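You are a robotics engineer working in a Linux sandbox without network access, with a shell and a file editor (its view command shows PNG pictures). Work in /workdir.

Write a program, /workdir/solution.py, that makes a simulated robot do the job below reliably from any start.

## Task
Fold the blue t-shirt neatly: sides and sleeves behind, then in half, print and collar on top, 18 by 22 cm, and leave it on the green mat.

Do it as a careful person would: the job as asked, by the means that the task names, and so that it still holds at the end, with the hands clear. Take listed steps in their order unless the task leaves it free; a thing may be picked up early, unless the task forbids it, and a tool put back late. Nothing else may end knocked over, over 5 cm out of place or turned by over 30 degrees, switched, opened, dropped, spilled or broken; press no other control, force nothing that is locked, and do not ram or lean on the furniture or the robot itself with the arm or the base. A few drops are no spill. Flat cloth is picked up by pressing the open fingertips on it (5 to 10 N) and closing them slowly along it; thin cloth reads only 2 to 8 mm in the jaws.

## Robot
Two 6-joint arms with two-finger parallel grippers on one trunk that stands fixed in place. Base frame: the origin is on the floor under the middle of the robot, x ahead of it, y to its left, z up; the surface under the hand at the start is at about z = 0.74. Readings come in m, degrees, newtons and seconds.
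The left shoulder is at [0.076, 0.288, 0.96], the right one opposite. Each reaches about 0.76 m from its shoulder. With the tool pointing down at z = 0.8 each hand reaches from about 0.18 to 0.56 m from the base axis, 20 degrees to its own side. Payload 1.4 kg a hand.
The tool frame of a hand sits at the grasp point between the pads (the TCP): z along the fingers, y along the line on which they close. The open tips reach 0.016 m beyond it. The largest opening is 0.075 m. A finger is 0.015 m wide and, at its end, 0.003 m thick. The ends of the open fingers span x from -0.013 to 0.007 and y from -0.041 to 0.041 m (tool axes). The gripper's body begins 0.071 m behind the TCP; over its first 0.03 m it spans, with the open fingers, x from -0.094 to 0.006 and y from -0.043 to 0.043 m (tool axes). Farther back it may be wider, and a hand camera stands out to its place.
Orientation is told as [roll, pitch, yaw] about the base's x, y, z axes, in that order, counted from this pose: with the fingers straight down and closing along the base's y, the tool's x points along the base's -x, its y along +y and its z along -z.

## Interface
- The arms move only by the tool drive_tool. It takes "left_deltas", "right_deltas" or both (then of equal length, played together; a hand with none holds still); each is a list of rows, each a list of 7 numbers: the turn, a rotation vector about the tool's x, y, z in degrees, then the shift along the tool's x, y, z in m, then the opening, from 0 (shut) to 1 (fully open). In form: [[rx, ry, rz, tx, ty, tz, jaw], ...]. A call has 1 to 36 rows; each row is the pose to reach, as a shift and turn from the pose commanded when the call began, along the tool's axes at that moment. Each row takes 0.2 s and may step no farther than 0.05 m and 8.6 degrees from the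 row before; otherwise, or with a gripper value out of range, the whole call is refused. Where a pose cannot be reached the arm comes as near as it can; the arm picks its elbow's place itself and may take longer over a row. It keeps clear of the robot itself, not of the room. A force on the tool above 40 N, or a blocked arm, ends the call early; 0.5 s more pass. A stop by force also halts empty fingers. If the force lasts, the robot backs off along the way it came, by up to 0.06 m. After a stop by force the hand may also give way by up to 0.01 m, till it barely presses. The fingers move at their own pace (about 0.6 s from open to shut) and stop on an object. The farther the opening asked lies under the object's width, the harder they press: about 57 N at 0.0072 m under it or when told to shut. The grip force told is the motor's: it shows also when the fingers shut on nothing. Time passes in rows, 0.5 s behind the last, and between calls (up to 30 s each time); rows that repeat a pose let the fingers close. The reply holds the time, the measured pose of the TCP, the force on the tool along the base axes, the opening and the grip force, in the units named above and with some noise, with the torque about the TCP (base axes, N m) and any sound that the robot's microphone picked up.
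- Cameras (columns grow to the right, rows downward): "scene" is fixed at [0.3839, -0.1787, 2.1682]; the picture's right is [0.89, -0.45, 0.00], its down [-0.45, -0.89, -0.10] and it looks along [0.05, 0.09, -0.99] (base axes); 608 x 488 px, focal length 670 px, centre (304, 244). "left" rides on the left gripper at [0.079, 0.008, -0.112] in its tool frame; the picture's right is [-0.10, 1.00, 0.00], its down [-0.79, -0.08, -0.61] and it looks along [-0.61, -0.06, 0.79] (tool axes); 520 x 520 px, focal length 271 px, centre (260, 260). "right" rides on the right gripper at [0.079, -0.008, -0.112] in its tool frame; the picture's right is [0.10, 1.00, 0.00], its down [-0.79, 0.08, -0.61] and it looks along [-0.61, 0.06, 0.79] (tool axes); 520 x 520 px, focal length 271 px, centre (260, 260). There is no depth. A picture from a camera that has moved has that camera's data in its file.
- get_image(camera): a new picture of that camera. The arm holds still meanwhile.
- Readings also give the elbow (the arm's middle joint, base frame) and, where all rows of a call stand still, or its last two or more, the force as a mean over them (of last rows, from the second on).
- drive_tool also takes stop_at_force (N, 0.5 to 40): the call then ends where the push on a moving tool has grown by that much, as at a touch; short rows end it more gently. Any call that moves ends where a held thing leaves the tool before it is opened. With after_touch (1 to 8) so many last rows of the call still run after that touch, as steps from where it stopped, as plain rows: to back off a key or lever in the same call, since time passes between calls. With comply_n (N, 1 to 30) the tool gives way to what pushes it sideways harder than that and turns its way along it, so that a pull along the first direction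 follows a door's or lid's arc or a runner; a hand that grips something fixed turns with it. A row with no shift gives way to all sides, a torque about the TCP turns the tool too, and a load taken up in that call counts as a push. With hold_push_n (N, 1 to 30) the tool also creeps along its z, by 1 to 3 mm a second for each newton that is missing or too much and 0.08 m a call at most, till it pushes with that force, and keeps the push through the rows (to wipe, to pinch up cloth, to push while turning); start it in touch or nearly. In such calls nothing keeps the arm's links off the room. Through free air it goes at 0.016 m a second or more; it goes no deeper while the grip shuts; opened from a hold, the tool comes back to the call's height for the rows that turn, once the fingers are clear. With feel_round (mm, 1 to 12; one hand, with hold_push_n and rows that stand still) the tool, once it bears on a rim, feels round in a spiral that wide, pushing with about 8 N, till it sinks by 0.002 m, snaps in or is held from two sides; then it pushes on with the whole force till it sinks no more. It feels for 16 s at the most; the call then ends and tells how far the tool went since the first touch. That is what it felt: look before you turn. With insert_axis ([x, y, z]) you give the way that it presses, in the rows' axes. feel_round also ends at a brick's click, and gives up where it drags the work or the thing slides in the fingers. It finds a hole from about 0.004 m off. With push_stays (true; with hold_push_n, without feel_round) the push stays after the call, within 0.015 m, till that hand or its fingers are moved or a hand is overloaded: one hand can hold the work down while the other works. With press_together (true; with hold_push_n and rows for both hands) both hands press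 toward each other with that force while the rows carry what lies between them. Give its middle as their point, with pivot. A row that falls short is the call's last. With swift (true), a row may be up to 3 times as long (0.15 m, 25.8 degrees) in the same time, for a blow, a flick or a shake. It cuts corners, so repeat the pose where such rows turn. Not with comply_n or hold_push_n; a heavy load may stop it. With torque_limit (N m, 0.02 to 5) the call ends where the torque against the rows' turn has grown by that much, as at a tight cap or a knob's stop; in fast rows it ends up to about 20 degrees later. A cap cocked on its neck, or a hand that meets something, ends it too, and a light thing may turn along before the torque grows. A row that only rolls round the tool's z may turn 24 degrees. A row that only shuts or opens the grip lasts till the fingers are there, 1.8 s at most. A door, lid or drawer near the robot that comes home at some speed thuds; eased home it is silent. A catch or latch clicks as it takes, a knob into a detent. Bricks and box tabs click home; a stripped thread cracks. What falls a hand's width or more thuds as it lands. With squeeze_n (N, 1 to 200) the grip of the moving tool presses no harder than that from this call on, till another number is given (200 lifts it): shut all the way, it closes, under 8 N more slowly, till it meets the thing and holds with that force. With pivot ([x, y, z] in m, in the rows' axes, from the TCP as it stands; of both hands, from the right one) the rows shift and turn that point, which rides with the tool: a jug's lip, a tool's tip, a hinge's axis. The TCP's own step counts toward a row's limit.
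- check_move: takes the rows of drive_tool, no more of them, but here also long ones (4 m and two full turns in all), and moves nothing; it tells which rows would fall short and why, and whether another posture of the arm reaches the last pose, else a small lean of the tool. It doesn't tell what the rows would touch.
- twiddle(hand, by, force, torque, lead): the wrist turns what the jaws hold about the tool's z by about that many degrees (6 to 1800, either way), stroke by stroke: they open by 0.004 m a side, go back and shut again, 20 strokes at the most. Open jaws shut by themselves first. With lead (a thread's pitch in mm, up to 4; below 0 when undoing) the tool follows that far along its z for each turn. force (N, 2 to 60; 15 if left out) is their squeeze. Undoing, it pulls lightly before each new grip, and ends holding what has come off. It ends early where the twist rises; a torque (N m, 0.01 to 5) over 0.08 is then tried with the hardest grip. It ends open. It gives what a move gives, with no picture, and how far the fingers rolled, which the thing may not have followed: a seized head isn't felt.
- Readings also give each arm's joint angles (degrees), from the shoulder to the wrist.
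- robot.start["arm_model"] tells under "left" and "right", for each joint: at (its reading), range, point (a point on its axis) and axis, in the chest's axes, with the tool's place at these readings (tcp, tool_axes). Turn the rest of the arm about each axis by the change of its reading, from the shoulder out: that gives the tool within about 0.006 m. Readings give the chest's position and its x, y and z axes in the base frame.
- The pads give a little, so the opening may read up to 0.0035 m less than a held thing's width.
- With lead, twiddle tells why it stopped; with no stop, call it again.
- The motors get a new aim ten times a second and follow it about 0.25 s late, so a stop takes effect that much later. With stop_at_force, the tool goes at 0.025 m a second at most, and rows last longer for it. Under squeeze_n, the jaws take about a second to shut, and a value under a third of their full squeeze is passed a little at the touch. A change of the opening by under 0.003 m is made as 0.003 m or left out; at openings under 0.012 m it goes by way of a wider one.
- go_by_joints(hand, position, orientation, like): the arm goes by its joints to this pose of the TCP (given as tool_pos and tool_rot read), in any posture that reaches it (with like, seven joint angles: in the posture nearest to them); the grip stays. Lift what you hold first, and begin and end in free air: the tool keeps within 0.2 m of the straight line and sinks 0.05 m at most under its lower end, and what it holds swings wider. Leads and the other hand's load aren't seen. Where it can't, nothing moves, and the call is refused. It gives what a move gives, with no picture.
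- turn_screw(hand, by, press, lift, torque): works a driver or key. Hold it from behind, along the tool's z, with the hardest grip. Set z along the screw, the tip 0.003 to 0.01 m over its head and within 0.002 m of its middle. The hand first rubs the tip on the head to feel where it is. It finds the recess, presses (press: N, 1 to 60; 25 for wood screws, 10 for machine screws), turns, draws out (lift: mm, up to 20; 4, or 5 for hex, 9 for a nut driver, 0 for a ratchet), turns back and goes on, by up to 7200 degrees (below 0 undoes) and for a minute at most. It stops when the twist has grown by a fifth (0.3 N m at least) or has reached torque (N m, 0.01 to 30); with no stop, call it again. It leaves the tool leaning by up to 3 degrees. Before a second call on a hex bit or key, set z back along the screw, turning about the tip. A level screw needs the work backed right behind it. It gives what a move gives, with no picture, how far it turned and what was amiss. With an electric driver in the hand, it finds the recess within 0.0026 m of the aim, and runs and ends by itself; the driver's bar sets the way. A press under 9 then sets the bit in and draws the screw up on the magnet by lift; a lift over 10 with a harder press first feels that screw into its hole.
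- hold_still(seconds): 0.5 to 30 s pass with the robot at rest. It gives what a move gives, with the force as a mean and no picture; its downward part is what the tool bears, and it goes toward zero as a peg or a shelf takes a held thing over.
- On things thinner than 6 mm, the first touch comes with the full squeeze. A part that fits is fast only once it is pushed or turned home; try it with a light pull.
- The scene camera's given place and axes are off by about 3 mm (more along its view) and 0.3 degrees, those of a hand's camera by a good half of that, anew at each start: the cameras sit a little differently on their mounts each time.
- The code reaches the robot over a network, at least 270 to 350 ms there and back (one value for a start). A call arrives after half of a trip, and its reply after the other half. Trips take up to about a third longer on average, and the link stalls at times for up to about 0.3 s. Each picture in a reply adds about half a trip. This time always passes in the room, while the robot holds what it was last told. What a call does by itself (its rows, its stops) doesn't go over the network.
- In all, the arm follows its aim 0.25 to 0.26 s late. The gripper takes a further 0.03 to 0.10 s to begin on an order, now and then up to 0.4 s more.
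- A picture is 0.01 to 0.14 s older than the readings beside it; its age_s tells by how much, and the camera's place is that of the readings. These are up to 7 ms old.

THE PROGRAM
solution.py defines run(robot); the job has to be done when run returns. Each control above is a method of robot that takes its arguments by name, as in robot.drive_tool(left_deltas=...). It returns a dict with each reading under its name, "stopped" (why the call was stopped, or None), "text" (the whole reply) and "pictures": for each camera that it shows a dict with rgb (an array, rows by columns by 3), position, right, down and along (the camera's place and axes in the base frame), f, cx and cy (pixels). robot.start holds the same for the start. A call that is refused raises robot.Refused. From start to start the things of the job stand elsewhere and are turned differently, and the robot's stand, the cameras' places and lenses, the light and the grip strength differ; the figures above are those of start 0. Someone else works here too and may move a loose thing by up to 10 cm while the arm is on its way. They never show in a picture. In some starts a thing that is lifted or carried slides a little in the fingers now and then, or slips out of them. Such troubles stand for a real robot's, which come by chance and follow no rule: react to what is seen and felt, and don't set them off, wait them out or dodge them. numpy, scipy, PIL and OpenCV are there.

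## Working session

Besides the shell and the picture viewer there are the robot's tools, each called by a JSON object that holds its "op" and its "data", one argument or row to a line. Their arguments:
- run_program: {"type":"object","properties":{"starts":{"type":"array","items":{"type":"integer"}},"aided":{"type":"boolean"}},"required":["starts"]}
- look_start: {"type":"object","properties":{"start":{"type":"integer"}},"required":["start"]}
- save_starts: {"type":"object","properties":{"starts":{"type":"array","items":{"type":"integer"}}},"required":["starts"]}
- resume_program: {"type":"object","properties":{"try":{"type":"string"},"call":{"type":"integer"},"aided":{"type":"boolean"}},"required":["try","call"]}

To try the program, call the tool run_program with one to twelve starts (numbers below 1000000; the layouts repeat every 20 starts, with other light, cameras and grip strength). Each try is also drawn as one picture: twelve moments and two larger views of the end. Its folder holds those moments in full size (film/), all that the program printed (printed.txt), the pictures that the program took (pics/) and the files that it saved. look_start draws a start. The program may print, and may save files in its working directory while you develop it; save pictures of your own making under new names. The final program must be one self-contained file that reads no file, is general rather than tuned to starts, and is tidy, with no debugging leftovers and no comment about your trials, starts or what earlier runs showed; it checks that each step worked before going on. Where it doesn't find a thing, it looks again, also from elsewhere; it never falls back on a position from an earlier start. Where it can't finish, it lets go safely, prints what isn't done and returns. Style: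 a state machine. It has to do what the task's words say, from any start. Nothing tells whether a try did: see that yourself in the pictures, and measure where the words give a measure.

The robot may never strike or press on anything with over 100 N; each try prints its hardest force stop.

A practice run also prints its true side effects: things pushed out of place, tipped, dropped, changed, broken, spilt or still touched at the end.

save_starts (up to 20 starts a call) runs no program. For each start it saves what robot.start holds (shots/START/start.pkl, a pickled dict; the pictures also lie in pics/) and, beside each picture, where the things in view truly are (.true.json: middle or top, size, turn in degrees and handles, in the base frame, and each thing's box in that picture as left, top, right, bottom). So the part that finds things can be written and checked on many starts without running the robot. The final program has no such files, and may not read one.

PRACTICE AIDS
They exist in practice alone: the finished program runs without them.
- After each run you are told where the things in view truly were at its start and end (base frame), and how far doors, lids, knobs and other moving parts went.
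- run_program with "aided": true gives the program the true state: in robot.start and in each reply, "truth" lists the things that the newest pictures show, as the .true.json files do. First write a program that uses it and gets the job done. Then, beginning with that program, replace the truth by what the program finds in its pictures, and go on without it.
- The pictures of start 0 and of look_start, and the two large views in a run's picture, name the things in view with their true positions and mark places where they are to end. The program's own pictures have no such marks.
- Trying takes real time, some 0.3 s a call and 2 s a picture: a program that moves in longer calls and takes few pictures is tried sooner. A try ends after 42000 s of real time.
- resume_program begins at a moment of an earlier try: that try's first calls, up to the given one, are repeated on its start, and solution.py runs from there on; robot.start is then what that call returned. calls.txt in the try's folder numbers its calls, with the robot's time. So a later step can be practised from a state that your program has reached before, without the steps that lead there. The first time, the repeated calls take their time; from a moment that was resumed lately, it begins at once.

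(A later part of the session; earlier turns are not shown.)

View /tmp/a.png

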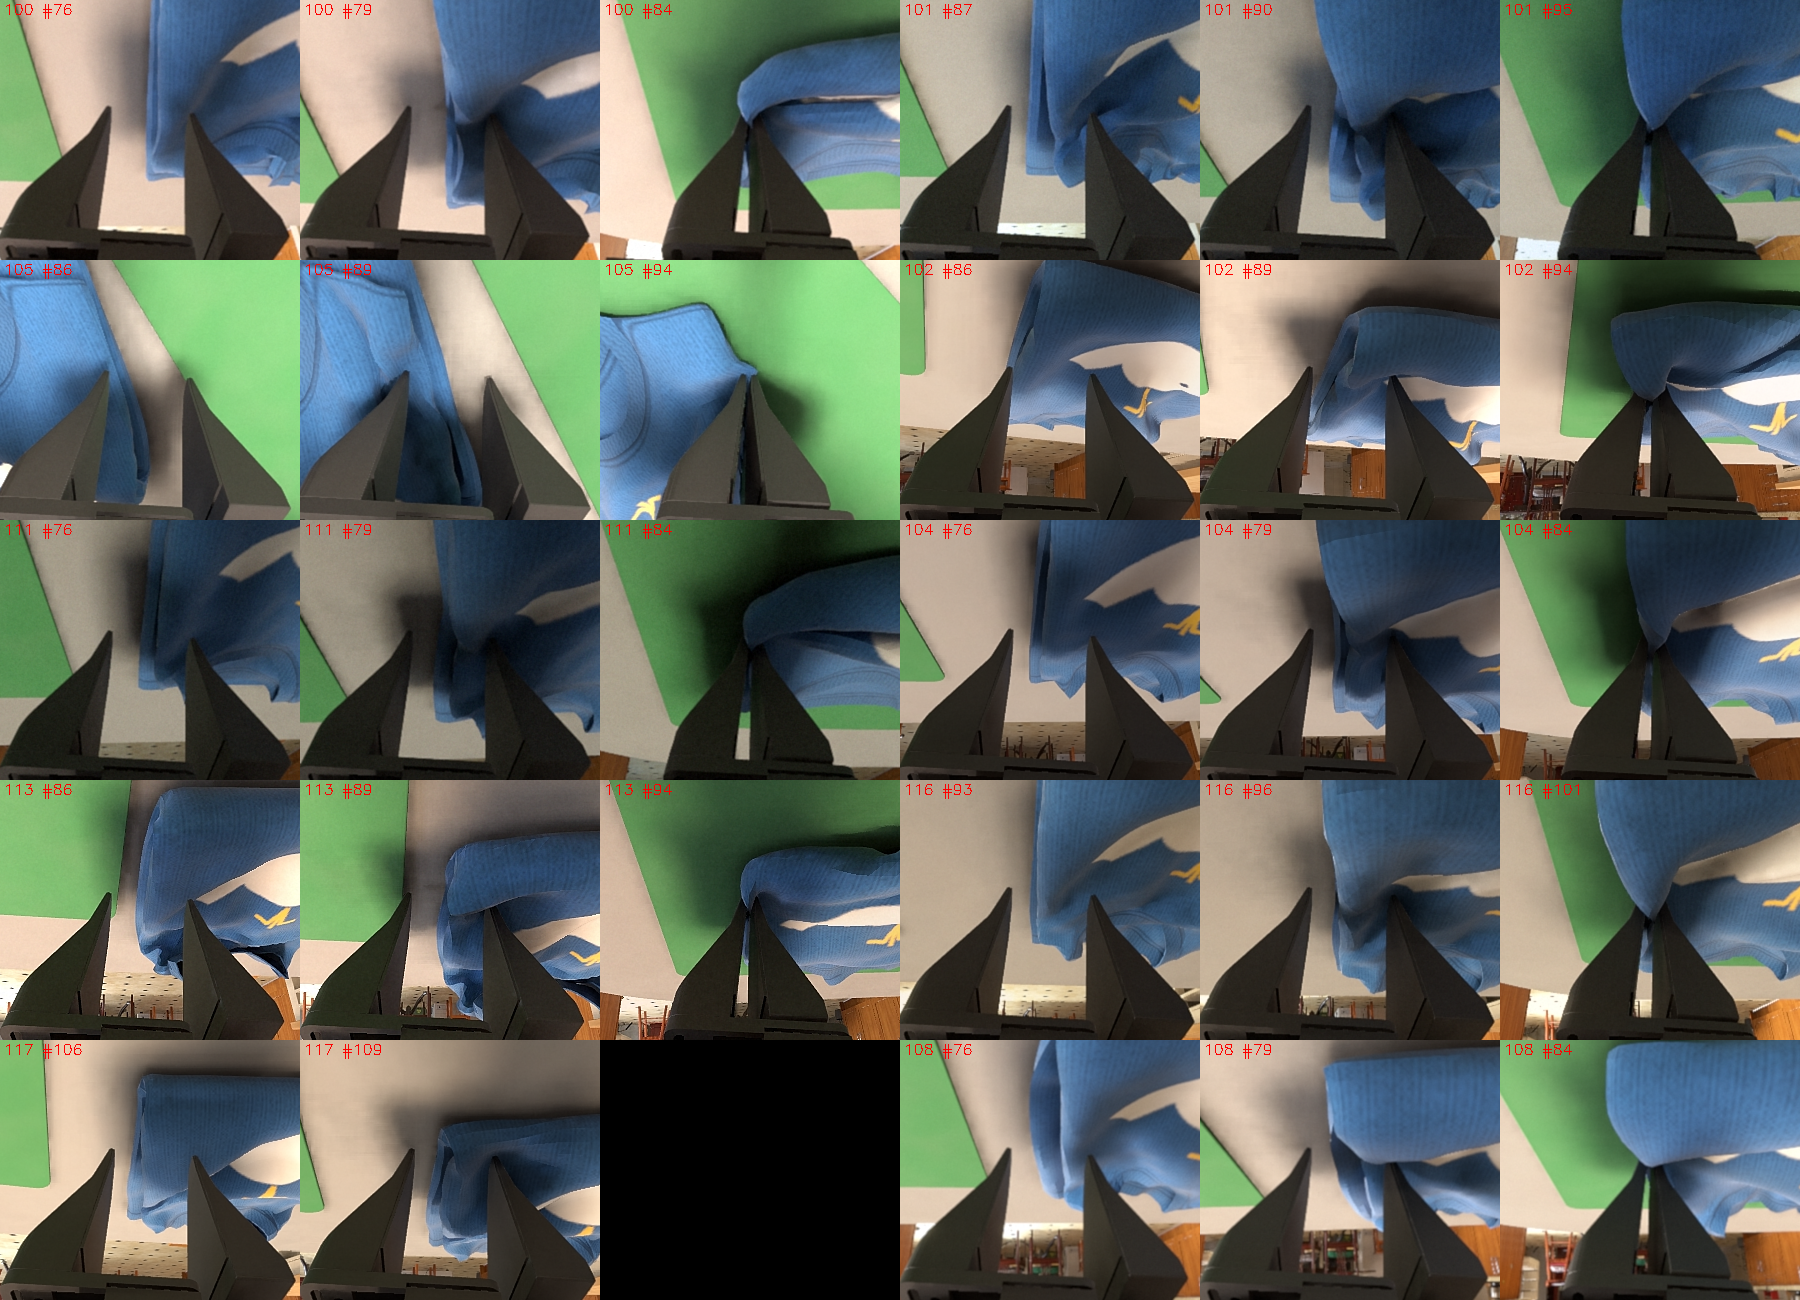

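```bash
cd /workdir && wc -l src/*.py dev/hooks.py dev/devlog.py && cat src/d_job.py
```

```text
  110 src/a_geometry.py
  175 src/b_vision.py
  378 src/c_motion.py
  415 src/d_job.py
   29 dev/hooks.py
   22 dev/devlog.py
 1129 total


# ---------------------------------------------------------------- the job

NEAR, FAR = -1, 1
UNFOLDED = 0.3, 0.3
HALF_WIDTH = WIDTH / 2
PINCH_N, SLIDE_N = 6, 3
HELD_GAP = 0.001
LEANS = [0] + [sign * lean for lean in range(6, 43, 6) for sign in (1, -1)]
PINCH_TURNS = 90, -90, 102, -78, 78, -102, 112, -68, 68, -112
SHOULDER_LEANS = 28, 32, 36, 40
# The outer fingertip stands on the table this far beside the cloth, leaning so it is the lower.
BESIDE, OUTER_LEAN = 0.013, 3.5
# A side's two ends: where they are taken, how deep, and between which v they are looked for.
SLEEVE = (0.256, 0.337), 0.021, (0.27, 0.48)
HEM = (0.1655, 0.018), 0.023, (0.012, 0.05)
SHOULDER_INSET, SHOULDER_DEPTH, SHOULDER_TOE, SHOULDER_SPREAD = 0.015, 0.028, 10, 0.008
HALF_TOP, HALF_END, HALF_SLACK = 0.12, 0.04, 0.012
PACKAGE_DEPTH = 0.03
TOLERANCE = 0.025

# A place on the cloth's edge, in the shirt's frame: the point, the way out of the cloth in degrees,
# how far in the inner fingertip goes, the outline there and how far off that may be in u and v.
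Spot = collections.namedtuple("Spot", "edge outward depth outline doubt", defaults=[(0.015, 0.015)])
Grip = collections.namedtuple("Grip", "pose depth frame")


class State(enum.Enum):
    FIND = "find the shirt and the mat"
    LOOK = "see how the shirt lies"
    SQUARE = "slide the shirt to where its near side can be taken"
    FOLD_NEAR = "fold the near side and sleeve behind"
    DRAW_IN = "slide the shirt to where its far side can be taken"
    FOLD_FAR = "fold the far side and sleeve behind"
    TURN = "turn the collar toward the robot"
    FOLD_HALF = "fold the shirt in half"
    TO_MAT = "lay the folded shirt on the mat"
    CHECK = "check the folded shirt"
    DONE = "done"


def arc(start, end, top):
    """Poses from start to end, over an arc that rises to the height `top`."""
    poses = []
    for angle in np.linspace(0, np.pi, 15)[2:]:
        foot = start[Z] if angle < np.pi / 2 else end[Z]
        between = start + (end - start) * (1 - np.cos(angle)) / 2
        poses.append(changed(between, Z, foot + max(top - foot, 0) * np.sin(angle)))
    return poses


class Job:
    """The state machine. Every action ends in LOOK, which decides from what it sees how to go on."""

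    def __init__(self, robot):
        self.robot, self.arms = robot, Arms(robot)
        self.left, self.right = self.arms.hands
        self.sight = self.shirt = self.mat = self.mat_corners = self.size = None
        self.outline = SHIRT
        self.creases = {NEAR: UNFOLDED, FAR: UNFOLDED}
        self.side_in_work, self.halving = None, False
        self.to_do = [State.FOLD_NEAR, State.FOLD_FAR, State.FOLD_HALF, State.TO_MAT]

    def run(self):
        state, visits = State.FIND, collections.Counter()
        while state is not State.DONE:
            visits[state] += 1
            if visits[state] > (24 if state is State.LOOK else 4):
                self.give_up(state)
                return
            try:
                state = getattr(self, state.name.lower())()
            except (Trouble, self.robot.Refused) as trouble:
                print(f"Could not {state.value}: {trouble}")
                self.let_go()
                state = State.LOOK if self.shirt else State.FIND

    # ------------------------------------------------------------ states

    def find(self):
        pictures = self.robot.start["pictures"]
        if self.sight is None and self.find_flat(Sight(View(pictures["scene"]))):
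            views = [self.arms.view(hand, pictures[hand.name]) for hand in self.arms.hands]
            unknown = self.calibrate(self.arms.hands, views)
        elif self.find_flat(self.survey()):
            unknown = self.arms.hands
        else:
            raise Trouble("no shirt lies spread out")
        if unknown:
            self.calibrate(unknown, self.arms.overlook())
        return State.LOOK

    def look(self):
        self.sight = self.survey()
        self.mat, self.mat_corners = self.sight.mat()
        box, size = box_round(self.sight.cloth, self.shirt.angle)
        if self.halving and size.max() < 1.5 * LENGTH:
            self.shirt, self.size, self.outline = box, size, rectangle(*size)
            on_mat = distance_outside(box.world(self.outline), self.mat_corners).max() < -0.002
            self.to_do = [] if on_mat else [State.TO_MAT]
            return State.CHECK if on_mat else State.TO_MAT
        self.fit_shirt()
        loose = [fold for side, fold in ((NEAR, State.FOLD_NEAR), (FAR, State.FOLD_FAR))
                 if self.loose_ends(side)]
        self.to_do = loose + [State.FOLD_HALF, State.TO_MAT]
        if State.FOLD_NEAR in loose:
            return State.FOLD_NEAR if self.side_spots(NEAR) else State.SQUARE
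        if State.FOLD_FAR in loose:
            return State.FOLD_FAR if self.side_spots(FAR) else State.DRAW_IN
        return State.FOLD_HALF if self.shoulder_spots() else State.TURN

    def square(self):
        goal = self.clear_of_mat(Frame((0.495, -0.08), 0), 0.04)
        lead = np.sign((goal.origin - self.shirt.origin) @ self.shirt.u)
        self.slide([((0.06 * lead, 0.33), (0.02 * lead, 0.035)), ((0, 0.33), (-0.06, 0.035))], goal)
        return State.LOOK

    def fold_near(self):
        self.fold_side(NEAR, (HALF_WIDTH, HALF_WIDTH))
        return State.LOOK

    def draw_in(self):
        goal = self.clear_of_mat(Frame((0.305, -0.08), 2), 0.035)
        self.slide([((-0.045, 0.36), (-0.045, 0.05))], goal, gap=0.03)
        return State.LOOK

    def fold_far(self):
        self.fold_side(FAR, WIDTH - np.clip(self.creases[NEAR], HALF_WIDTH - 0.01, HALF_WIDTH + 0.012))
        return State.LOOK

    def turn(self):
        goal = self.clear_of_mat(Frame((0.683, 0), 90), 0.015)
        self.slide([((0.02, 0.38), (-0.02, 0.13)), ((0.02, 0.38), (-0.02, 0.17))], goal,
                   height=0.748, margin=0.015)
        return State.LOOK

    def fold_half(self):
        spots = self.shoulder_spots()
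        grips = self.pinch(spots, SHOULDER_LEANS, height=0.745)
        self.halving = True
        taken = np.mean([spots[hand].edge[1] - grip.depth for hand, grip in grips.items()])
        self.carry({hand: self.half_arc(grip.pose, spots[hand], taken) for hand, grip in grips.items()})
        return State.LOOK

    def to_mat(self):
        hand, quarters = self.right, round(wrap(self.shirt.angle - self.mat.angle) / 90)
        goal = Frame(self.mat.origin, self.mat.angle + 90 * quarters)
        across, along = self.shirt.local(goal.origin)
        side, half = np.sign(across), self.size[0] / 2
        edge = np.array([side * half, np.clip(half * along / max(abs(across), 0.01), -0.06, 0.06)])
        spot = Spot(edge, 90 - 90 * side, PACKAGE_DEPTH, self.outline, (0.015, 0.0005))
        grip = self.pinch({hand: spot}, height=0.748)[hand]
        held = side * (HALF_WIDTH - 0.005), grip.frame.local(grip.pose[XY])[1]
        start = changed(grip.pose, Z, TABLE_Z + 0.04)
        end = changed(start, XY, goal.world(held) + grip.frame.origin - self.shirt.origin)
        end[YAW] += wrap(goal.angle - self.shirt.angle)
        self.arms.move({hand: [start, end]}, step=0.015, settle=1)
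        lag = np.clip(end[XY] - hand.measured[XY], -0.03, 0.03)
        self.arms.move({hand: [changed(changed(end, XY, end[XY] + lag), Z, TABLE_Z + 0.02)]},
                       step=0.01, settle=1)
        self.arms.release([hand])
        return State.LOOK

    def check(self):
        width, length = 100 * self.size
        print(f"The folded shirt lies on the mat and measures {width:.1f} by {length:.1f} cm.")
        if abs(self.size - (WIDTH, LENGTH)).max() > TOLERANCE:
            print("Not done: it is not of the size asked for.")
        if not self.sight.shows_print(self.shirt.world(self.outline)):
            print("Not done: its print does not show on top.")
        return State.DONE

    def let_go(self):
        """Lower and release whatever the hands hold."""
        shut = [hand for hand in self.arms.hands if hand.aim[GAP] == 0]
        if shut:
            with contextlib.suppress(Trouble, self.robot.Refused):
                self.arms.move({hand: [changed(hand.aim, Z, min(hand.aim[Z], TABLE_Z + 0.04))]
                                for hand in shut}, step=0.02)
            with contextlib.suppress(Trouble, self.robot.Refused):
                self.arms.release(shut)

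    def give_up(self, state):
        self.let_go()
        with contextlib.suppress(Trouble, self.robot.Refused):
            self.arms.park()
        print(f"Gave up trying to {state.value}.")
        print("Not done: " + "; ".join(step.value for step in self.to_do) + ".")

    # ------------------------------------------------------------ where things are

    def survey(self):
        """Look with the arms out of the way; failing that, also with the hands' cameras."""
        self.arms.park()
        scene = self.arms.scene()
        sight = Sight(scene)
        if not sight.shows_both:
            sight = Sight(scene, *self.arms.overlook())
        if not sight.shows_both:
            raise Trouble("the shirt or the mat is not in sight")
        return sight

    def find_flat(self, sight):
        self.sight = sight
        if not sight.shows_both:
            return False
        _, frame, _ = sight.match(lambda: SHIRT, range(-180, 180, 5))
        covered = drawn(frame.world(SHIRT))
        if area(sight.blue & covered) < 0.35 * area(covered):
            return False
        self.shirt, (self.mat, self.mat_corners) = frame, sight.mat()
        return True

    def calibrate(self, hands, views):
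        """Calibrate the hands' wrists; gives those whose views did not do for it."""
        return [hand for hand, view in zip(self.arms.hands, views) if hand in hands
                and not self.arms.calibrate(hand, view, self.shirt.world(SHIRT), self.mat_corners)]

    def fit_shirt(self):
        """Find the shirt anew, and with it the crease of the side that was last worked on."""
        side, angles = self.side_in_work, self.shirt.angle + np.arange(-30, 31, 5)
        if side is None:
            _, self.shirt, _ = self.sight.match(lambda: self.outline, angles)
            return
        best = 0
        for guess in ((HALF_WIDTH, HALF_WIDTH), (HALF_WIDTH, 0.24), (0.2, 0.07), UNFOLDED):
            share, frame, more = self.sight.match(
                lambda *more: with_creases({**self.creases, side: np.add(guess, more)}),
                angles, (0.02, 0.02))
            if share >= best:
                best, self.shirt, crease = share, frame, np.add(guess, more)
            if share > 0.9:
                break
        self.creases[side], self.side_in_work = crease, None
        self.outline = with_creases(self.creases)

    def loose_ends(self, side):
        """The spots, for the left hand the sleeve and for the right the hem, that still stick out."""
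        silhouette, ends = self.shirt.local(self.sight.silhouette()), {}
        for hand, (corner, depth, (low, high)) in ((self.left, SLEEVE), (self.right, HEM)):
            corner, outward = np.multiply(corner, (side, 1)), 90 - 90 * side
            beyond = silhouette[(side * silhouette[:, 0] > HALF_WIDTH + 0.035)
                                & (low < silhouette[:, 1]) & (silhouette[:, 1] < high)]
            if distance_outside(corner[None], self.outline)[0] < 0.003:
                ends[hand] = Spot(corner, outward, depth, self.outline)
            elif len(beyond):
                ends[hand] = Spot(beyond[np.argmax(side * beyond[:, 0])], outward, depth, silhouette)
        return ends

    def side_spots(self, side):
        """The loose ends of a side, each with a hand that reaches it."""
        ends = self.loose_ends(side)
        ways = [ends]
        if len(ends) == 1 or self.halving:
            ways += [{hand: spot} for spot in ends.values() for hand in self.arms.hands]
        return next((spots for spots in ways if self.plan_pinch(spots)), None)

    def shoulder_spots(self):
        """The two shoulders, if the hands can take them and carry them to the hem."""
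        if abs(wrap(self.shirt.angle - 90)) > 12:
            return None
        spots = {}
        for hand in self.arms.hands:
            u = self.creases[hand.side][1] - SHOULDER_INSET
            v = np.interp(u, *HALF_OUTLINE[7:4:-1].T)
            spots[hand] = Spot(np.array([hand.side * u, v]), 90 - hand.side * SHOULDER_TOE,
                               SHOULDER_DEPTH, self.outline)
        plan = self.plan_pinch(spots, SHOULDER_LEANS)
        if not plan:
            return None
        ends = [hand.eased(self.half_arc(plan[hand], spot, spot.edge[1] - spot.depth)[-1])
                for hand, spot in spots.items()]
        return spots if max(np.hypot(*end[LEAN]) for end in ends) < 52 else None

    def half_arc(self, start, spot, taken):
        """The way of a hand that holds a shoulder at v = `taken`, over to the hem."""
        way = self.shirt.v * (HALF_SLACK - 2 * (taken - LENGTH))
        way += self.shirt.u * np.sign(spot.edge[0]) * SHOULDER_SPREAD
        end = changed(changed(start, XY, start[XY] + way), Z, TABLE_Z + HALF_END)
        return arc(changed(start, Z, TABLE_Z + 0.015), end, TABLE_Z + HALF_TOP)

    def clear_of_mat(self, frame, margin):
        """The frame, shifted to the left as far as the shirt needs to keep off the mat's rim."""
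        overlap = self.mat_corners[:, 1].max() + margin - frame.world(self.outline)[:, 1].min()
        return Frame(frame.origin + (0, max(overlap, 0)), frame.angle)

    def arrive(self, targets):
        """Hover over the targets, and make sure that nothing was moved meanwhile."""
        self.arms.hover(targets)
        if self.sight.has_moved(self.arms.scene()):
            raise Trouble("the shirt or the mat has been moved")

    def relocate(self, hand, frame, spot, height):
        """The shirt's frame as a hand's own camera sees it round a spot."""
        view = self.arms.view(hand)
        points = frame.local(view.on_table(view.blue_edge, height)[0])
        points = points[(np.linalg.norm(points - spot.edge, axis=1) < 0.09)
                        & (abs(distance_outside(points, spot.outline)) < 0.028)]
        if len(points) < 15:
            return frame
        shift = robust_fit(lambda shift: distance_outside(points - shift, spot.outline) / 0.0015,
                           np.array(spot.doubt))
        return Frame(frame.world(np.clip(shift, -0.022, 0.022)), frame.angle)

    # ------------------------------------------------------------ handling cloth

    def plan_pinch(self, spots, inward_leans=None):
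        """Poses with one fingertip on the cloth and one beside its edge."""
        options = {}
        for hand, spot in spots.items():
            angle, gap = self.shirt.angle + spot.outward, spot.depth + BESIDE
            place = self.shirt.world(spot.edge) + heading(angle) * (gap / 2 - spot.depth)
            turns, leans = ([90 * hand.side], inward_leans) if inward_leans else (PINCH_TURNS, LEANS)
            options[hand] = hand.postures([place], [angle], turns, leans, gap,
                                          -OUTER_LEAN * heading(angle))
        plan = choose(options, 0.02)
        return plan and {hand: poses[0] for hand, poses in plan.items()}

    def pinch(self, spots, inward_leans=None, height=CLOTH_Z):
        """Take the cloth at its spots; a hand that comes up empty tries again, deeper."""
        grips = {}
        for deeper in (0, 0.004, 0.008):
            spots_now = {hand: spot._replace(depth=spot.depth + deeper) for hand, spot in spots.items()}
            plan = self.plan_pinch(spots_now, inward_leans)
            if not plan:
                raise Trouble("the cloth's edge is out of reach")
            targets = {hand: target for hand, target in plan.items() if hand not in grips}
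            (self.arms.hover if deeper else self.arrive)(targets)
            grips.update(self.take(targets, spots_now, height))
            empty = [hand for hand in spots if hand.gap < HELD_GAP]
            if not empty:
                return grips
            self.arms.release(empty)
            grips = {hand: grip for hand, grip in grips.items() if hand not in empty}
        raise Trouble("the fingers keep coming up empty")

    def take(self, targets, spots, height):
        """From hovering, press the fingertips down astride the cloth's edge, shut them and rise."""
        frames = {hand: self.relocate(hand, self.shirt, spots[hand], height) for hand in targets}
        targets = {hand: target + np.r_[frames[hand].origin - self.shirt.origin, -0.002, 0, 0, 0, 0]
                   for hand, target in targets.items()}
        self.arms.press(targets, PINCH_N)
        depths = {}
        for hand in targets:
            spot = spots[hand]
            edge = self.relocate(hand, frames[hand], spot, height).world(spot.edge)
            depth = (edge - hand.measured[XY]) @ heading(self.shirt.angle + spot.outward) + hand.gap / 2
            depths[hand] = np.clip(depth, spot.depth - 0.007, spot.depth + 0.007)
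        self.arms.shut(targets, PINCH_N)
        grips = {hand: Grip(changed(changed(target, XY, hand.measured[XY]), GAP, 0), depths[hand],
                            frames[hand]) for hand, target in targets.items()}
        self.arms.rise(targets, 0.008, PINCH_N)
        return grips

    def carry(self, arcs):
        """Carry held cloth over its arcs and let go. If it slips before the top, lay it back."""
        try:
            self.arms.move(arcs, step=0.027, settle=1)
        except Trouble:
            if min(hand.gap for hand in arcs) >= HELD_GAP:
                raise
            print("The cloth slipped out of a hand.")
            hand, poses = max(arcs.items(), key=lambda item: np.ptp(item[1], axis=0)[XY].max())
            at = int(np.argmin([np.linalg.norm(p[:3] - hand.measured[:3]) for p in poses]))
            rest = slice(at, None) if at > len(poses) / 2 else slice(at, None, -1)
            self.arms.move({hand: poses[rest] for hand, poses in arcs.items()}, step=0.027, settle=1)
        self.arms.release(arcs)

    def fold_side(self, side, crease):
        """Fold a side in along a line that runs at u = `crease`, at the hem and at the shoulder."""
        spots, arcs = self.side_spots(side), {}
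        grips = self.pinch(spots)
        self.side_in_work, outward = side, side * self.shirt.u
        for hand, grip in grips.items():
            u, v = spots[hand].edge
            flap = side * u - grip.depth - np.interp(v, (0, 0.42), crease)
            start = changed(grip.pose, Z, TABLE_Z + 0.006)
            end = pose(start[XY] - outward * (1.67 * flap + 0.021), TABLE_Z + 0.031, start[YAW],
                       10 * outward)
            arcs[hand] = arc(start, end, start[Z] + 0.85 * flap)
        self.carry(arcs)

    def plan_slide(self, contacts, goal, margin, gap, turns):
        """Each hand's poses on the way of the shirt to a goal, or None."""
        middle, turn = np.mean(contacts, 0), wrap(goal.angle - self.shirt.angle)
        frames = [Frame.through(middle, (1 - t) * self.shirt.world(middle) + t * goal.world(middle),
                                self.shirt.angle + t * turn) for t in np.linspace(0, 1, 7)]
        frames[1:] = [self.clear_of_mat(frame, margin) for frame in frames[1:]]
        angles = [frame.angle for frame in frames]
        return choose({hand: hand.postures([frame.world(contact) for frame in frames], angles,
                                           turns, LEANS, gap)
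                       for hand, contact in zip(self.arms.hands, contacts)}, 0.03)

    def slide(self, contacts, goal, height=0.744, margin=0.01, gap=0.05,
              turns=(90, -90, 0, 180, 45, -45, 135, -135)):
        """Slide the shirt toward a goal under both hands, on the first pair of contacts that serves."""
        for share, pair in itertools.product((1, 0.6, 0.3), contacts):
            middle = np.mean(pair, 0)
            stop = Frame.through(middle, (1 - share) * self.shirt.world(middle) + share * goal.world(middle),
                                 self.shirt.angle + share * wrap(goal.angle - self.shirt.angle))
            plan = self.plan_slide(pair, stop, margin, gap, turns)
            if plan:
                break
        else:
            raise Trouble("the hands cannot reach along the way")
        self.arrive({hand: poses[0] for hand, poses in plan.items()})
        self.arms.press({hand: changed(poses[0], Z, height) for hand, poses in plan.items()}, SLIDE_N)
        self.arms.wipe(plan, SLIDE_N)
        self.shirt = stop
        self.arms.rise(plan, 0.05, SLIDE_N)


def run(robot):
    Job(robot).run()
```

```bash
cd /workdir && cat src/c_motion.py
```

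```text
# ---------------------------------------------------------------- moving

# A pose is an array: the fingertips' x, y, z, the hand's yaw, the way the fingers lean
# (degrees toward x and toward y) and the gap between them.
XY, Z, YAW, LEAN, GAP = slice(0, 2), 2, 3, slice(4, 6), 6
DOWN = np.diag([-1.0, 1.0, -1.0])
TIP = np.array([-0.003, 0, 0.016])
OPENING = 0.075
HOVER_Z, TRAVEL_Z = 0.778, 0.83
LINK_RADIUS = 0.05
# Balls (tool x, y, z, radius) round camera, gripper and wrist, to keep off the robot's front.
HULL = np.array([(0.079, 0, -0.112, 0.02), (-0.094, 0.043, -0.085, 0.006),
                 (-0.094, -0.043, -0.085, 0.006), (0, 0, -0.09, 0.051), (0, 0, -0.19, 0.051)])
FRONT_X, FRONT_Y = 0.167, 0.45
FINGER = np.array([(x, y, z) for back, wide, z in ((-0.013, 0.003, 0.016), (-0.06, 0.029, -0.058),
                                                   (-0.06, 0.029, -0.072))
                   for x in (back, 0.007) for y in (0, wide)])
PALM = np.array(list(itertools.product((0.009, -0.05), (-0.05, 0.05), (-0.065, -0.14))))


def pose(place, z, yaw, lean=(0, 0), gap=0.0):
    return np.array([*place, z, yaw, *lean, gap], float)


def changed(old, part, value):
    new = old.copy()
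    new[part] = value
    return new


def leaning(lean):
    return Rotation.from_rotvec([lean[1], -lean[0], 0], degrees=True).as_matrix()


def orientation(of):
    return leaning(of[LEAN]) @ Rotation.from_euler("z", of[YAW], degrees=True).as_matrix() @ DOWN


def hull(of):
    return of[:3] + (HULL[:, :3] - TIP) @ orientation(of).T


def choose(options, room):
    """Of each hand's possible lists of poses, the earliest that keep the arms `room` apart."""
    balls = [[np.array([hand.balls(p) for p in poses]) for poses in lists]
             for hand, lists in options.items()]
    for picks in sorted(itertools.product(*map(range, map(len, balls))), key=sum):
        if len(picks) == 2:
            one, other = balls[0][picks[0]][:, :, None], balls[1][picks[1]][:, None]
            apart = np.linalg.norm(one[..., :3] - other[..., :3], axis=-1)
            if (apart - one[..., 3] - other[..., 3]).min() < room:
                continue
        return {hand: lists[pick] for (hand, lists), pick in zip(options.items(), picks)}
    return None


class Hand:
    """One arm: its geometry, what it reads, and what it was last told."""

    def __init__(self, name, start):
        self.name, self.side = name, 1 if name == "left" else -1
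        self.wrist_error = np.zeros(3)
        model, chest = start["arm_model"][name], np.array(start["chest position"])
        points, axes = np.array(model["point"]) + chest, np.array(model["axis"], float)
        tool = np.array(model["tool_axes"]).T
        wrist = points[6] + axes[6] * ((points[5] - points[6]) @ axes[6])
        self.base = points[0][:2]
        self.wrist = tool.T @ (wrist - model["tcp"] - chest)
        out = unit(wrist[:2] - self.base)
        chain = np.array([((p[:2] - self.base) @ out, p[2]) for p in (*points[[1, 3, 4]], wrist)])
        links = np.diff(chain, axis=0)
        self.shoulder, self.lengths = chain[0], np.hypot(*links.T)
        slopes = np.array([bearing(link) for link in links])
        pitch, roll = self._pitch_and_roll(out, tool)
        self.last_link = slopes[2] - pitch
        self.roll_sign = np.sign(axes[6] @ tool[:, 2])
        self.zeros = np.array(model["at"])[[3, 4, 6]] - [*-np.diff(slopes), self.roll_sign * roll]
        self.read(start)
        self.take_over()

    @staticmethod
    def _pitch_and_roll(out, tool):
        pitch = bearing((tool[:2, 2] @ out, tool[2, 2]))
        cosine, sine = heading(pitch)
        across = np.r_[-sine * out, cosine]
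        return pitch, bearing((-tool[:, 0] @ across, tool[:, 1] @ across))

    def wrist_axes(self, tcp, tool):
        out = unit((tcp + tool @ self.wrist)[:2] - self.base)
        sideways = np.array([-out[1], out[0], 0])
        return np.array([sideways, unit(np.cross(sideways, tool[:, 2])), tool[:, 2]])

    def error_turn(self, tcp, tool):
        """The turn from the hand as it is read to the hand as it truly lies."""
        return Rotation.from_rotvec(self.wrist_error @ self.wrist_axes(tcp, tool)).as_matrix()

    def read(self, reply):
        self.tcp = np.array(reply[self.name + "_tool_pos"])
        self.tool = Rotation.from_euler("xyz", reply[self.name + "_tool_rot"],
                                        degrees=True).as_matrix() @ DOWN
        self.gap = reply[self.name + "_finger_gap"]
        self.force = np.array(reply[self.name + "_contact_force"])

    @property
    def measured(self):
        tool = self.error_turn(self.tcp, self.tool) @ self.tool
        fingers = tool[:, 2]
        lean = heading(bearing(fingers)) * np.degrees(np.arccos(np.clip(-fingers[2], -1, 1)))
        tip = self.tcp + tool @ TIP
        yaw = self.unwound(bearing((leaning(lean).T @ tool @ DOWN)[:, 0]), tip[:2])
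        return pose(tip[:2], tip[2], yaw, lean, self.gap)

    def take_over(self, gap=None):
        """Go on from where the hand is, as the robot does after a call that ended early."""
        self.command = self.tcp, self.tool
        self.aim = changed(self.measured, GAP, self.gap if gap is None else gap)

    def find_creep(self):
        """A held push shifts the command along the fingers; the risen hand tells how far."""
        fingers = self.tool[:, 2]
        shift = fingers * (self.measured[Z] + 0.005 - self.aim[Z]) / fingers[2]
        self.aim = self.aim + np.r_[shift, 0, 0, 0, 0]
        self.command = self.command[0] + shift, self.command[1]

    def unwound(self, yaw, place):
        outward = bearing(place - self.base)
        return outward + wrap(yaw - outward)

    def as_command(self, target):
        tool = orientation(target)
        tcp = target[:3] - tool @ TIP
        return tcp, self.error_turn(tcp, tool).T @ tool

    def row(self, aim, tcp, tool):
        """A row of drive_tool that leads from the present command to another."""
        here, axes = self.command
        return [*Rotation.from_matrix(axes.T @ tool).as_rotvec(degrees=True).tolist(),
                *(axes.T @ (tcp - here)).tolist(), float(np.clip(aim[GAP] / OPENING, 0, 1))]

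    def _solve(self, target):
        """The angles of elbow, wrist bend and wrist roll for a pose, and points along the arm."""
        tcp, tool = self.as_command(target)
        wrist = tcp + tool @ self.wrist
        outward = wrist[:2] - self.base
        pitch, roll = self._pitch_and_roll(unit(outward), tool)
        upper, fore, last = self.lengths
        wrist = np.array([np.hypot(*outward), wrist[2]])
        span = wrist - self.shoulder - last * heading(pitch + self.last_link)
        cosine = (span @ span - upper ** 2 - fore ** 2) / (2 * upper * fore)
        bend = np.degrees(np.arccos(np.clip(cosine, -1, 1)))
        slope = bearing(span) + bearing([upper, 0] + fore * heading(bend))
        angles = [bend, slope - bend - pitch - self.last_link, self.roll_sign * roll]
        chain = np.vstack([self.shoulder + np.linspace(upper * heading(slope), span, 7),
                           wrist + 0.06 * heading(pitch + 90)])
        return wrap(self.zeros + angles), np.c_[self.base + chain[:, :1] * unit(outward), chain[:, 1]]

    def joints(self, target):
        return self._solve(target)[0]

    def balls(self, target):
        """Balls (x, y, z, radius) round forearm, wrist and hand at a pose."""
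        arm = self._solve(target)[1]
        return np.vstack([np.c_[arm, [LINK_RADIUS] * len(arm)], np.c_[hull(target), HULL[:, 3]]])

    def reaches(self, target, margin=0):
        elbow, bend, roll = self.joints(target)
        return elbow > 32 + 2 * margin and abs(bend) < 85 - margin and abs(roll) < 115 - margin

    @staticmethod
    def intrusion(target):
        """How far the hand would stand into the robot's front."""
        balls = hull(target)
        ahead = abs(balls[:, 1]) - HULL[:, 3] < FRONT_Y
        return np.max((FRONT_X + HULL[:, 3] - balls[:, 0]) * ahead, initial=0)

    def eased(self, target):
        """The pose, leant, turned and shifted outward as far as the arm needs for it."""
        target = target.copy()
        for _ in range(60):
            if self.reaches(target):
                target[0] += self.intrusion(target)
                return target
            outward = target[XY] - self.base
            if abs(self.joints(target)[2]) >= 115:
                target[YAW] -= np.sign(target[YAW] - bearing(outward))
            else:
                target[LEAN] += unit(outward)
        raise Trouble("a place is out of reach")

    def give(self, place):
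        """How far the soft arm gives, in m for each N that it presses down there."""
        return 0.011 * np.sum((place - self.base) ** 2)

    def can_press(self, target):
        deepest = TABLE_Z - 7 * self.give(target[XY])
        return (abs(target[YAW] - bearing(target[XY] - self.base)) < 150
                and target[0] > 0.215 and not self.intrusion(target)
                and all(self.reaches(changed(target, Z, z), 3) for z in (deepest, HOVER_Z)))

    def postures(self, places, yaws, turns, leans, gap, tilt=(0, 0)):
        """The ways to press at places, both fingertips level but for `tilt`; most upright first."""
        ways = {}
        for turn in turns:
            along = np.asarray(yaws, float) + turn
            along += self.unwound(along[0], places[0]) - along[0]
            poses = [{lean: pose(place, CLOTH_Z, yaw, lean * heading(yaw) + tilt, gap)
                      for lean in leans} for place, yaw in zip(places, along)]
            usable = [[lean for lean in leans if self.can_press(at[lean])] for at in poses]
            for wish in leans if all(usable) else ():
                picks = tuple(min(here, key=lambda lean: abs(lean - wish)) for here in usable)
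                ways[picks, turn] = [at[lean] for at, lean in zip(poses, picks)]
        return [ways[key] for key in sorted(ways, key=lambda key: np.square(key[0]).sum())]


class Arms:
    """Both arms, moved together through poses."""

    def __init__(self, robot):
        self.robot = robot
        self.left, self.right = self.hands = [Hand(name, robot.start) for name in ("left", "right")]

    def move(self, paths, step=0.045, settle=0, **options):
        """Take hands through their lists of poses, in rows no longer than `step`."""
        hands = list(paths)
        rows, last = [], np.array([hand.aim for hand in hands])
        for waypoint in zip(*paths.values()):
            goal = np.array([hand.eased(target) for hand, target in zip(hands, waypoint)])
            way = goal - last
            count = max(1, int(np.ceil(max(np.linalg.norm(way[:, :3], axis=1).max() / step,
                                           np.linalg.norm(way[:, 3:6], axis=1).max() / 7.5))))
            for k in range(1, count + 1):
                rows.append([hand.eased(p) for hand, p in zip(hands, last + way * k / count)])
            last = goal
        self._play(hands, rows + rows[-1:] * settle, options)

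    @staticmethod
    def _commands(hands, rows):
        """The rows as (aims, commands), split where a step would be too long for the robot."""
        steps = [([hand.aim for hand in hands], [hand.command for hand in hands])]
        for row in rows:
            ways = [(a, b[0] - a[0], Rotation.from_matrix(a[1].T @ b[1]).as_rotvec())
                    for a, b in zip(steps[-1][1], map(Hand.as_command, hands, row))]
            count = 1 + int(max(max(np.linalg.norm(shift) / 0.049, np.linalg.norm(turn) / 0.148)
                                for _, shift, turn in ways))
            for t in np.arange(1, count + 1) / count:
                steps.append((row, [(a[0] + t * shift, a[1] @ Rotation.from_rotvec(t * turn).as_matrix())
                                    for a, shift, turn in ways]))
        return steps[1:]

    def _play(self, hands, rows, options):
        steps, shortfall = self._commands(hands, rows), 0
        while steps:
            batch = steps[:36]
            reply = self.robot.drive_tool(**options, **{
                hand.name + "_deltas": [hand.row(aims[k], *commands[k]) for aims, commands in batch]
                for k, hand in enumerate(hands)})
            for hand in self.hands:
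                hand.read(reply)
            short = re.search(r"row (\d+): [^;]*; short by ([\d.]+) m", reply["text"])
            if short:
                batch, shortfall = batch[:int(short[1])], shortfall + float(short[2])
            if reply["stopped"] or shortfall > 0.04:
                for hand in hands:
                    hand.take_over(0.0 if hand.aim[GAP] == 0 else None)
                raise Trouble(reply["stopped"] or "a hand could not reach its pose")
            for hand, aim, command in zip(hands, *batch[-1]):
                hand.aim, hand.command = aim, command
            steps = steps[len(batch):]

    def hover(self, targets):
        """Bring hands up, across, and down to just above their poses on the table."""
        self.move({hand: [changed(hand.aim, Z, max(hand.aim[Z], TRAVEL_Z)),
                          changed(target, Z, TRAVEL_Z), changed(target, Z, HOVER_Z)]
                   for hand, target in targets.items()}, settle=1)

    def press(self, targets, push):
        """From hovering, ease the fingertips down and press them on the cloth with `push` N."""
        paths = {}
        for hand, target in targets.items():
            lag = changed(hand.aim - hand.measured, GAP, 0)
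            heights = 0.018, 0.01, 0.006, 0.002, -0.001, -0.6 * push * hand.give(target[XY])
            paths[hand] = [changed(target, Z, target[Z] + height) + lag for height in heights]
        self.move(paths, step=0.014)
        self.move({hand: [hand.aim] for hand in targets}, settle=4, hold_push_n=push)

    def wipe(self, paths, push):
        """Take pressing hands along their paths, and make up for what they trail behind."""
        level = {hand: hand.aim[Z] + push * hand.give(hand.aim[XY]) for hand in paths}
        self.move({hand: [changed(p, Z, level[hand] - push * hand.give(p[XY])) for p in poses[1:]]
                   for hand, poses in paths.items()}, step=0.013, settle=1, hold_push_n=push)
        for _ in range(2):
            lags = {hand: poses[-1][XY] - hand.measured[XY] for hand, poses in paths.items()}
            if max(map(np.linalg.norm, lags.values())) < 0.008:
                break
            self.move({hand: [changed(hand.aim, XY, hand.aim[XY] + lag)] for hand, lag in lags.items()},
                      step=0.013, settle=1, hold_push_n=push)

    def shut(self, hands, push):
        """Close the pressed fingertips slowly along the cloth."""
        self.move({hand: [hand.aim - t * np.array([0, 0, 0.0015, 0, 0, 0, hand.aim[GAP]])
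                          for t in np.arange(1, 7) / 6] for hand in hands},
                  settle=1, hold_push_n=push)

    def release(self, hands):
        self.move({hand: [changed(hand.aim, GAP, 0.03)] for hand in hands})
        self.move({hand: [changed(hand.aim, Z, hand.aim[Z] + 0.05)] for hand in hands}, step=0.025)

    def rise(self, hands, height, push):
        """Stop pressing, and raise the fingertips by `height` from where they are."""
        paths = {}
        for hand in hands:
            here = changed(hand.aim, XY, hand.measured[XY])
            unloaded = hand.aim[Z] + push * hand.give(here[XY]) + 0.008
            paths[hand] = [changed(here, Z, unloaded), changed(here, Z, unloaded + height)]
        self.move(paths, step=0.02)
        for hand in hands:
            hand.find_creep()

    def park(self):
        """Swing both arms out of the scene camera's way."""
        paths = {hand: [changed(hand.aim, Z, max(hand.aim[Z], TRAVEL_Z)),
                        pose((0.30, 0.38 * hand.side), 0.93, 45 * hand.side, gap=0.04),
                        pose((0.20, 0.53 * hand.side), 0.96, 45 * hand.side, gap=0.04)]
                 for hand in self.hands}
        paths = {hand: path for hand, path in paths.items()
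                 if np.linalg.norm(hand.aim[:3] - path[-1][:3]) > 0.03}
        if paths:
            self.move(paths, step=0.048)
        for hand in paths:
            if np.linalg.norm(hand.aim[:3] - hand.measured[:3]) > 0.02:
                hand.take_over()

    def overlook(self):
        """Hold both hand cameras high over the table, and give their views."""
        self.move({hand: [pose((0.29, 0.22 * hand.side), 0.96, 0, gap=OPENING)]
                   for hand in self.hands}, settle=1)
        return [self.view(hand) for hand in self.hands]

    def scene(self):
        return View(self.robot.get_image(camera="scene")["pictures"]["scene"])

    def view(self, hand, picture=None):
        """A hand camera's picture, with the camera where it truly lies."""
        finger = FINGER + [0, hand.gap / 2, 0]
        view = View(picture or self.robot.get_image(camera=hand.name)["pictures"][hand.name],
                    [hand.tcp + part @ hand.tool.T for part in (finger, finger * [1, -1, 1], PALM)])
        turn = hand.error_turn(hand.tcp, hand.tool)
        view.position = hand.tcp + turn @ (view.position - hand.tcp)
        view.axes = view.axes @ turn.T
        return view

    def calibrate(self, hand, view, shirt, mat):
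        """Learn how the wrist lies off its readings, from the outlines of shirt and mat."""
        axes = hand.wrist_axes(hand.tcp, hand.tool)
        edges = []
        for pixels, outline in ((view.blue_edge, shirt), (view.green_edge, mat)):
            points, depth = view.on_table(pixels)
            edges.append((pixels[(depth < 0.7) & (abs(distance_outside(points, outline)) < 0.15)],
                          outline))

        def misfit(x):
            turn = Rotation.from_rotvec(x[:3] @ axes).as_matrix()
            position = hand.tcp + x[3:] + turn @ (view.position - hand.tcp)
            parts = []
            for pixels, outline in edges:
                points, depth = view.on_table(pixels, CLOTH_Z, turn, position)
                parts.append(distance_outside(points, outline) / (0.0015 + 0.003 * depth))
            return np.concatenate(parts)

        x = robust_fit(misfit, np.array([0.06] * 3 + [0.01] * 3))
        fits = abs(misfit(x)) < 1.5
        if fits.sum() < 100 or fits.mean() < 0.7:
            return False
        hand.wrist_error += x[:3]
        hand.take_over()
        return True
```

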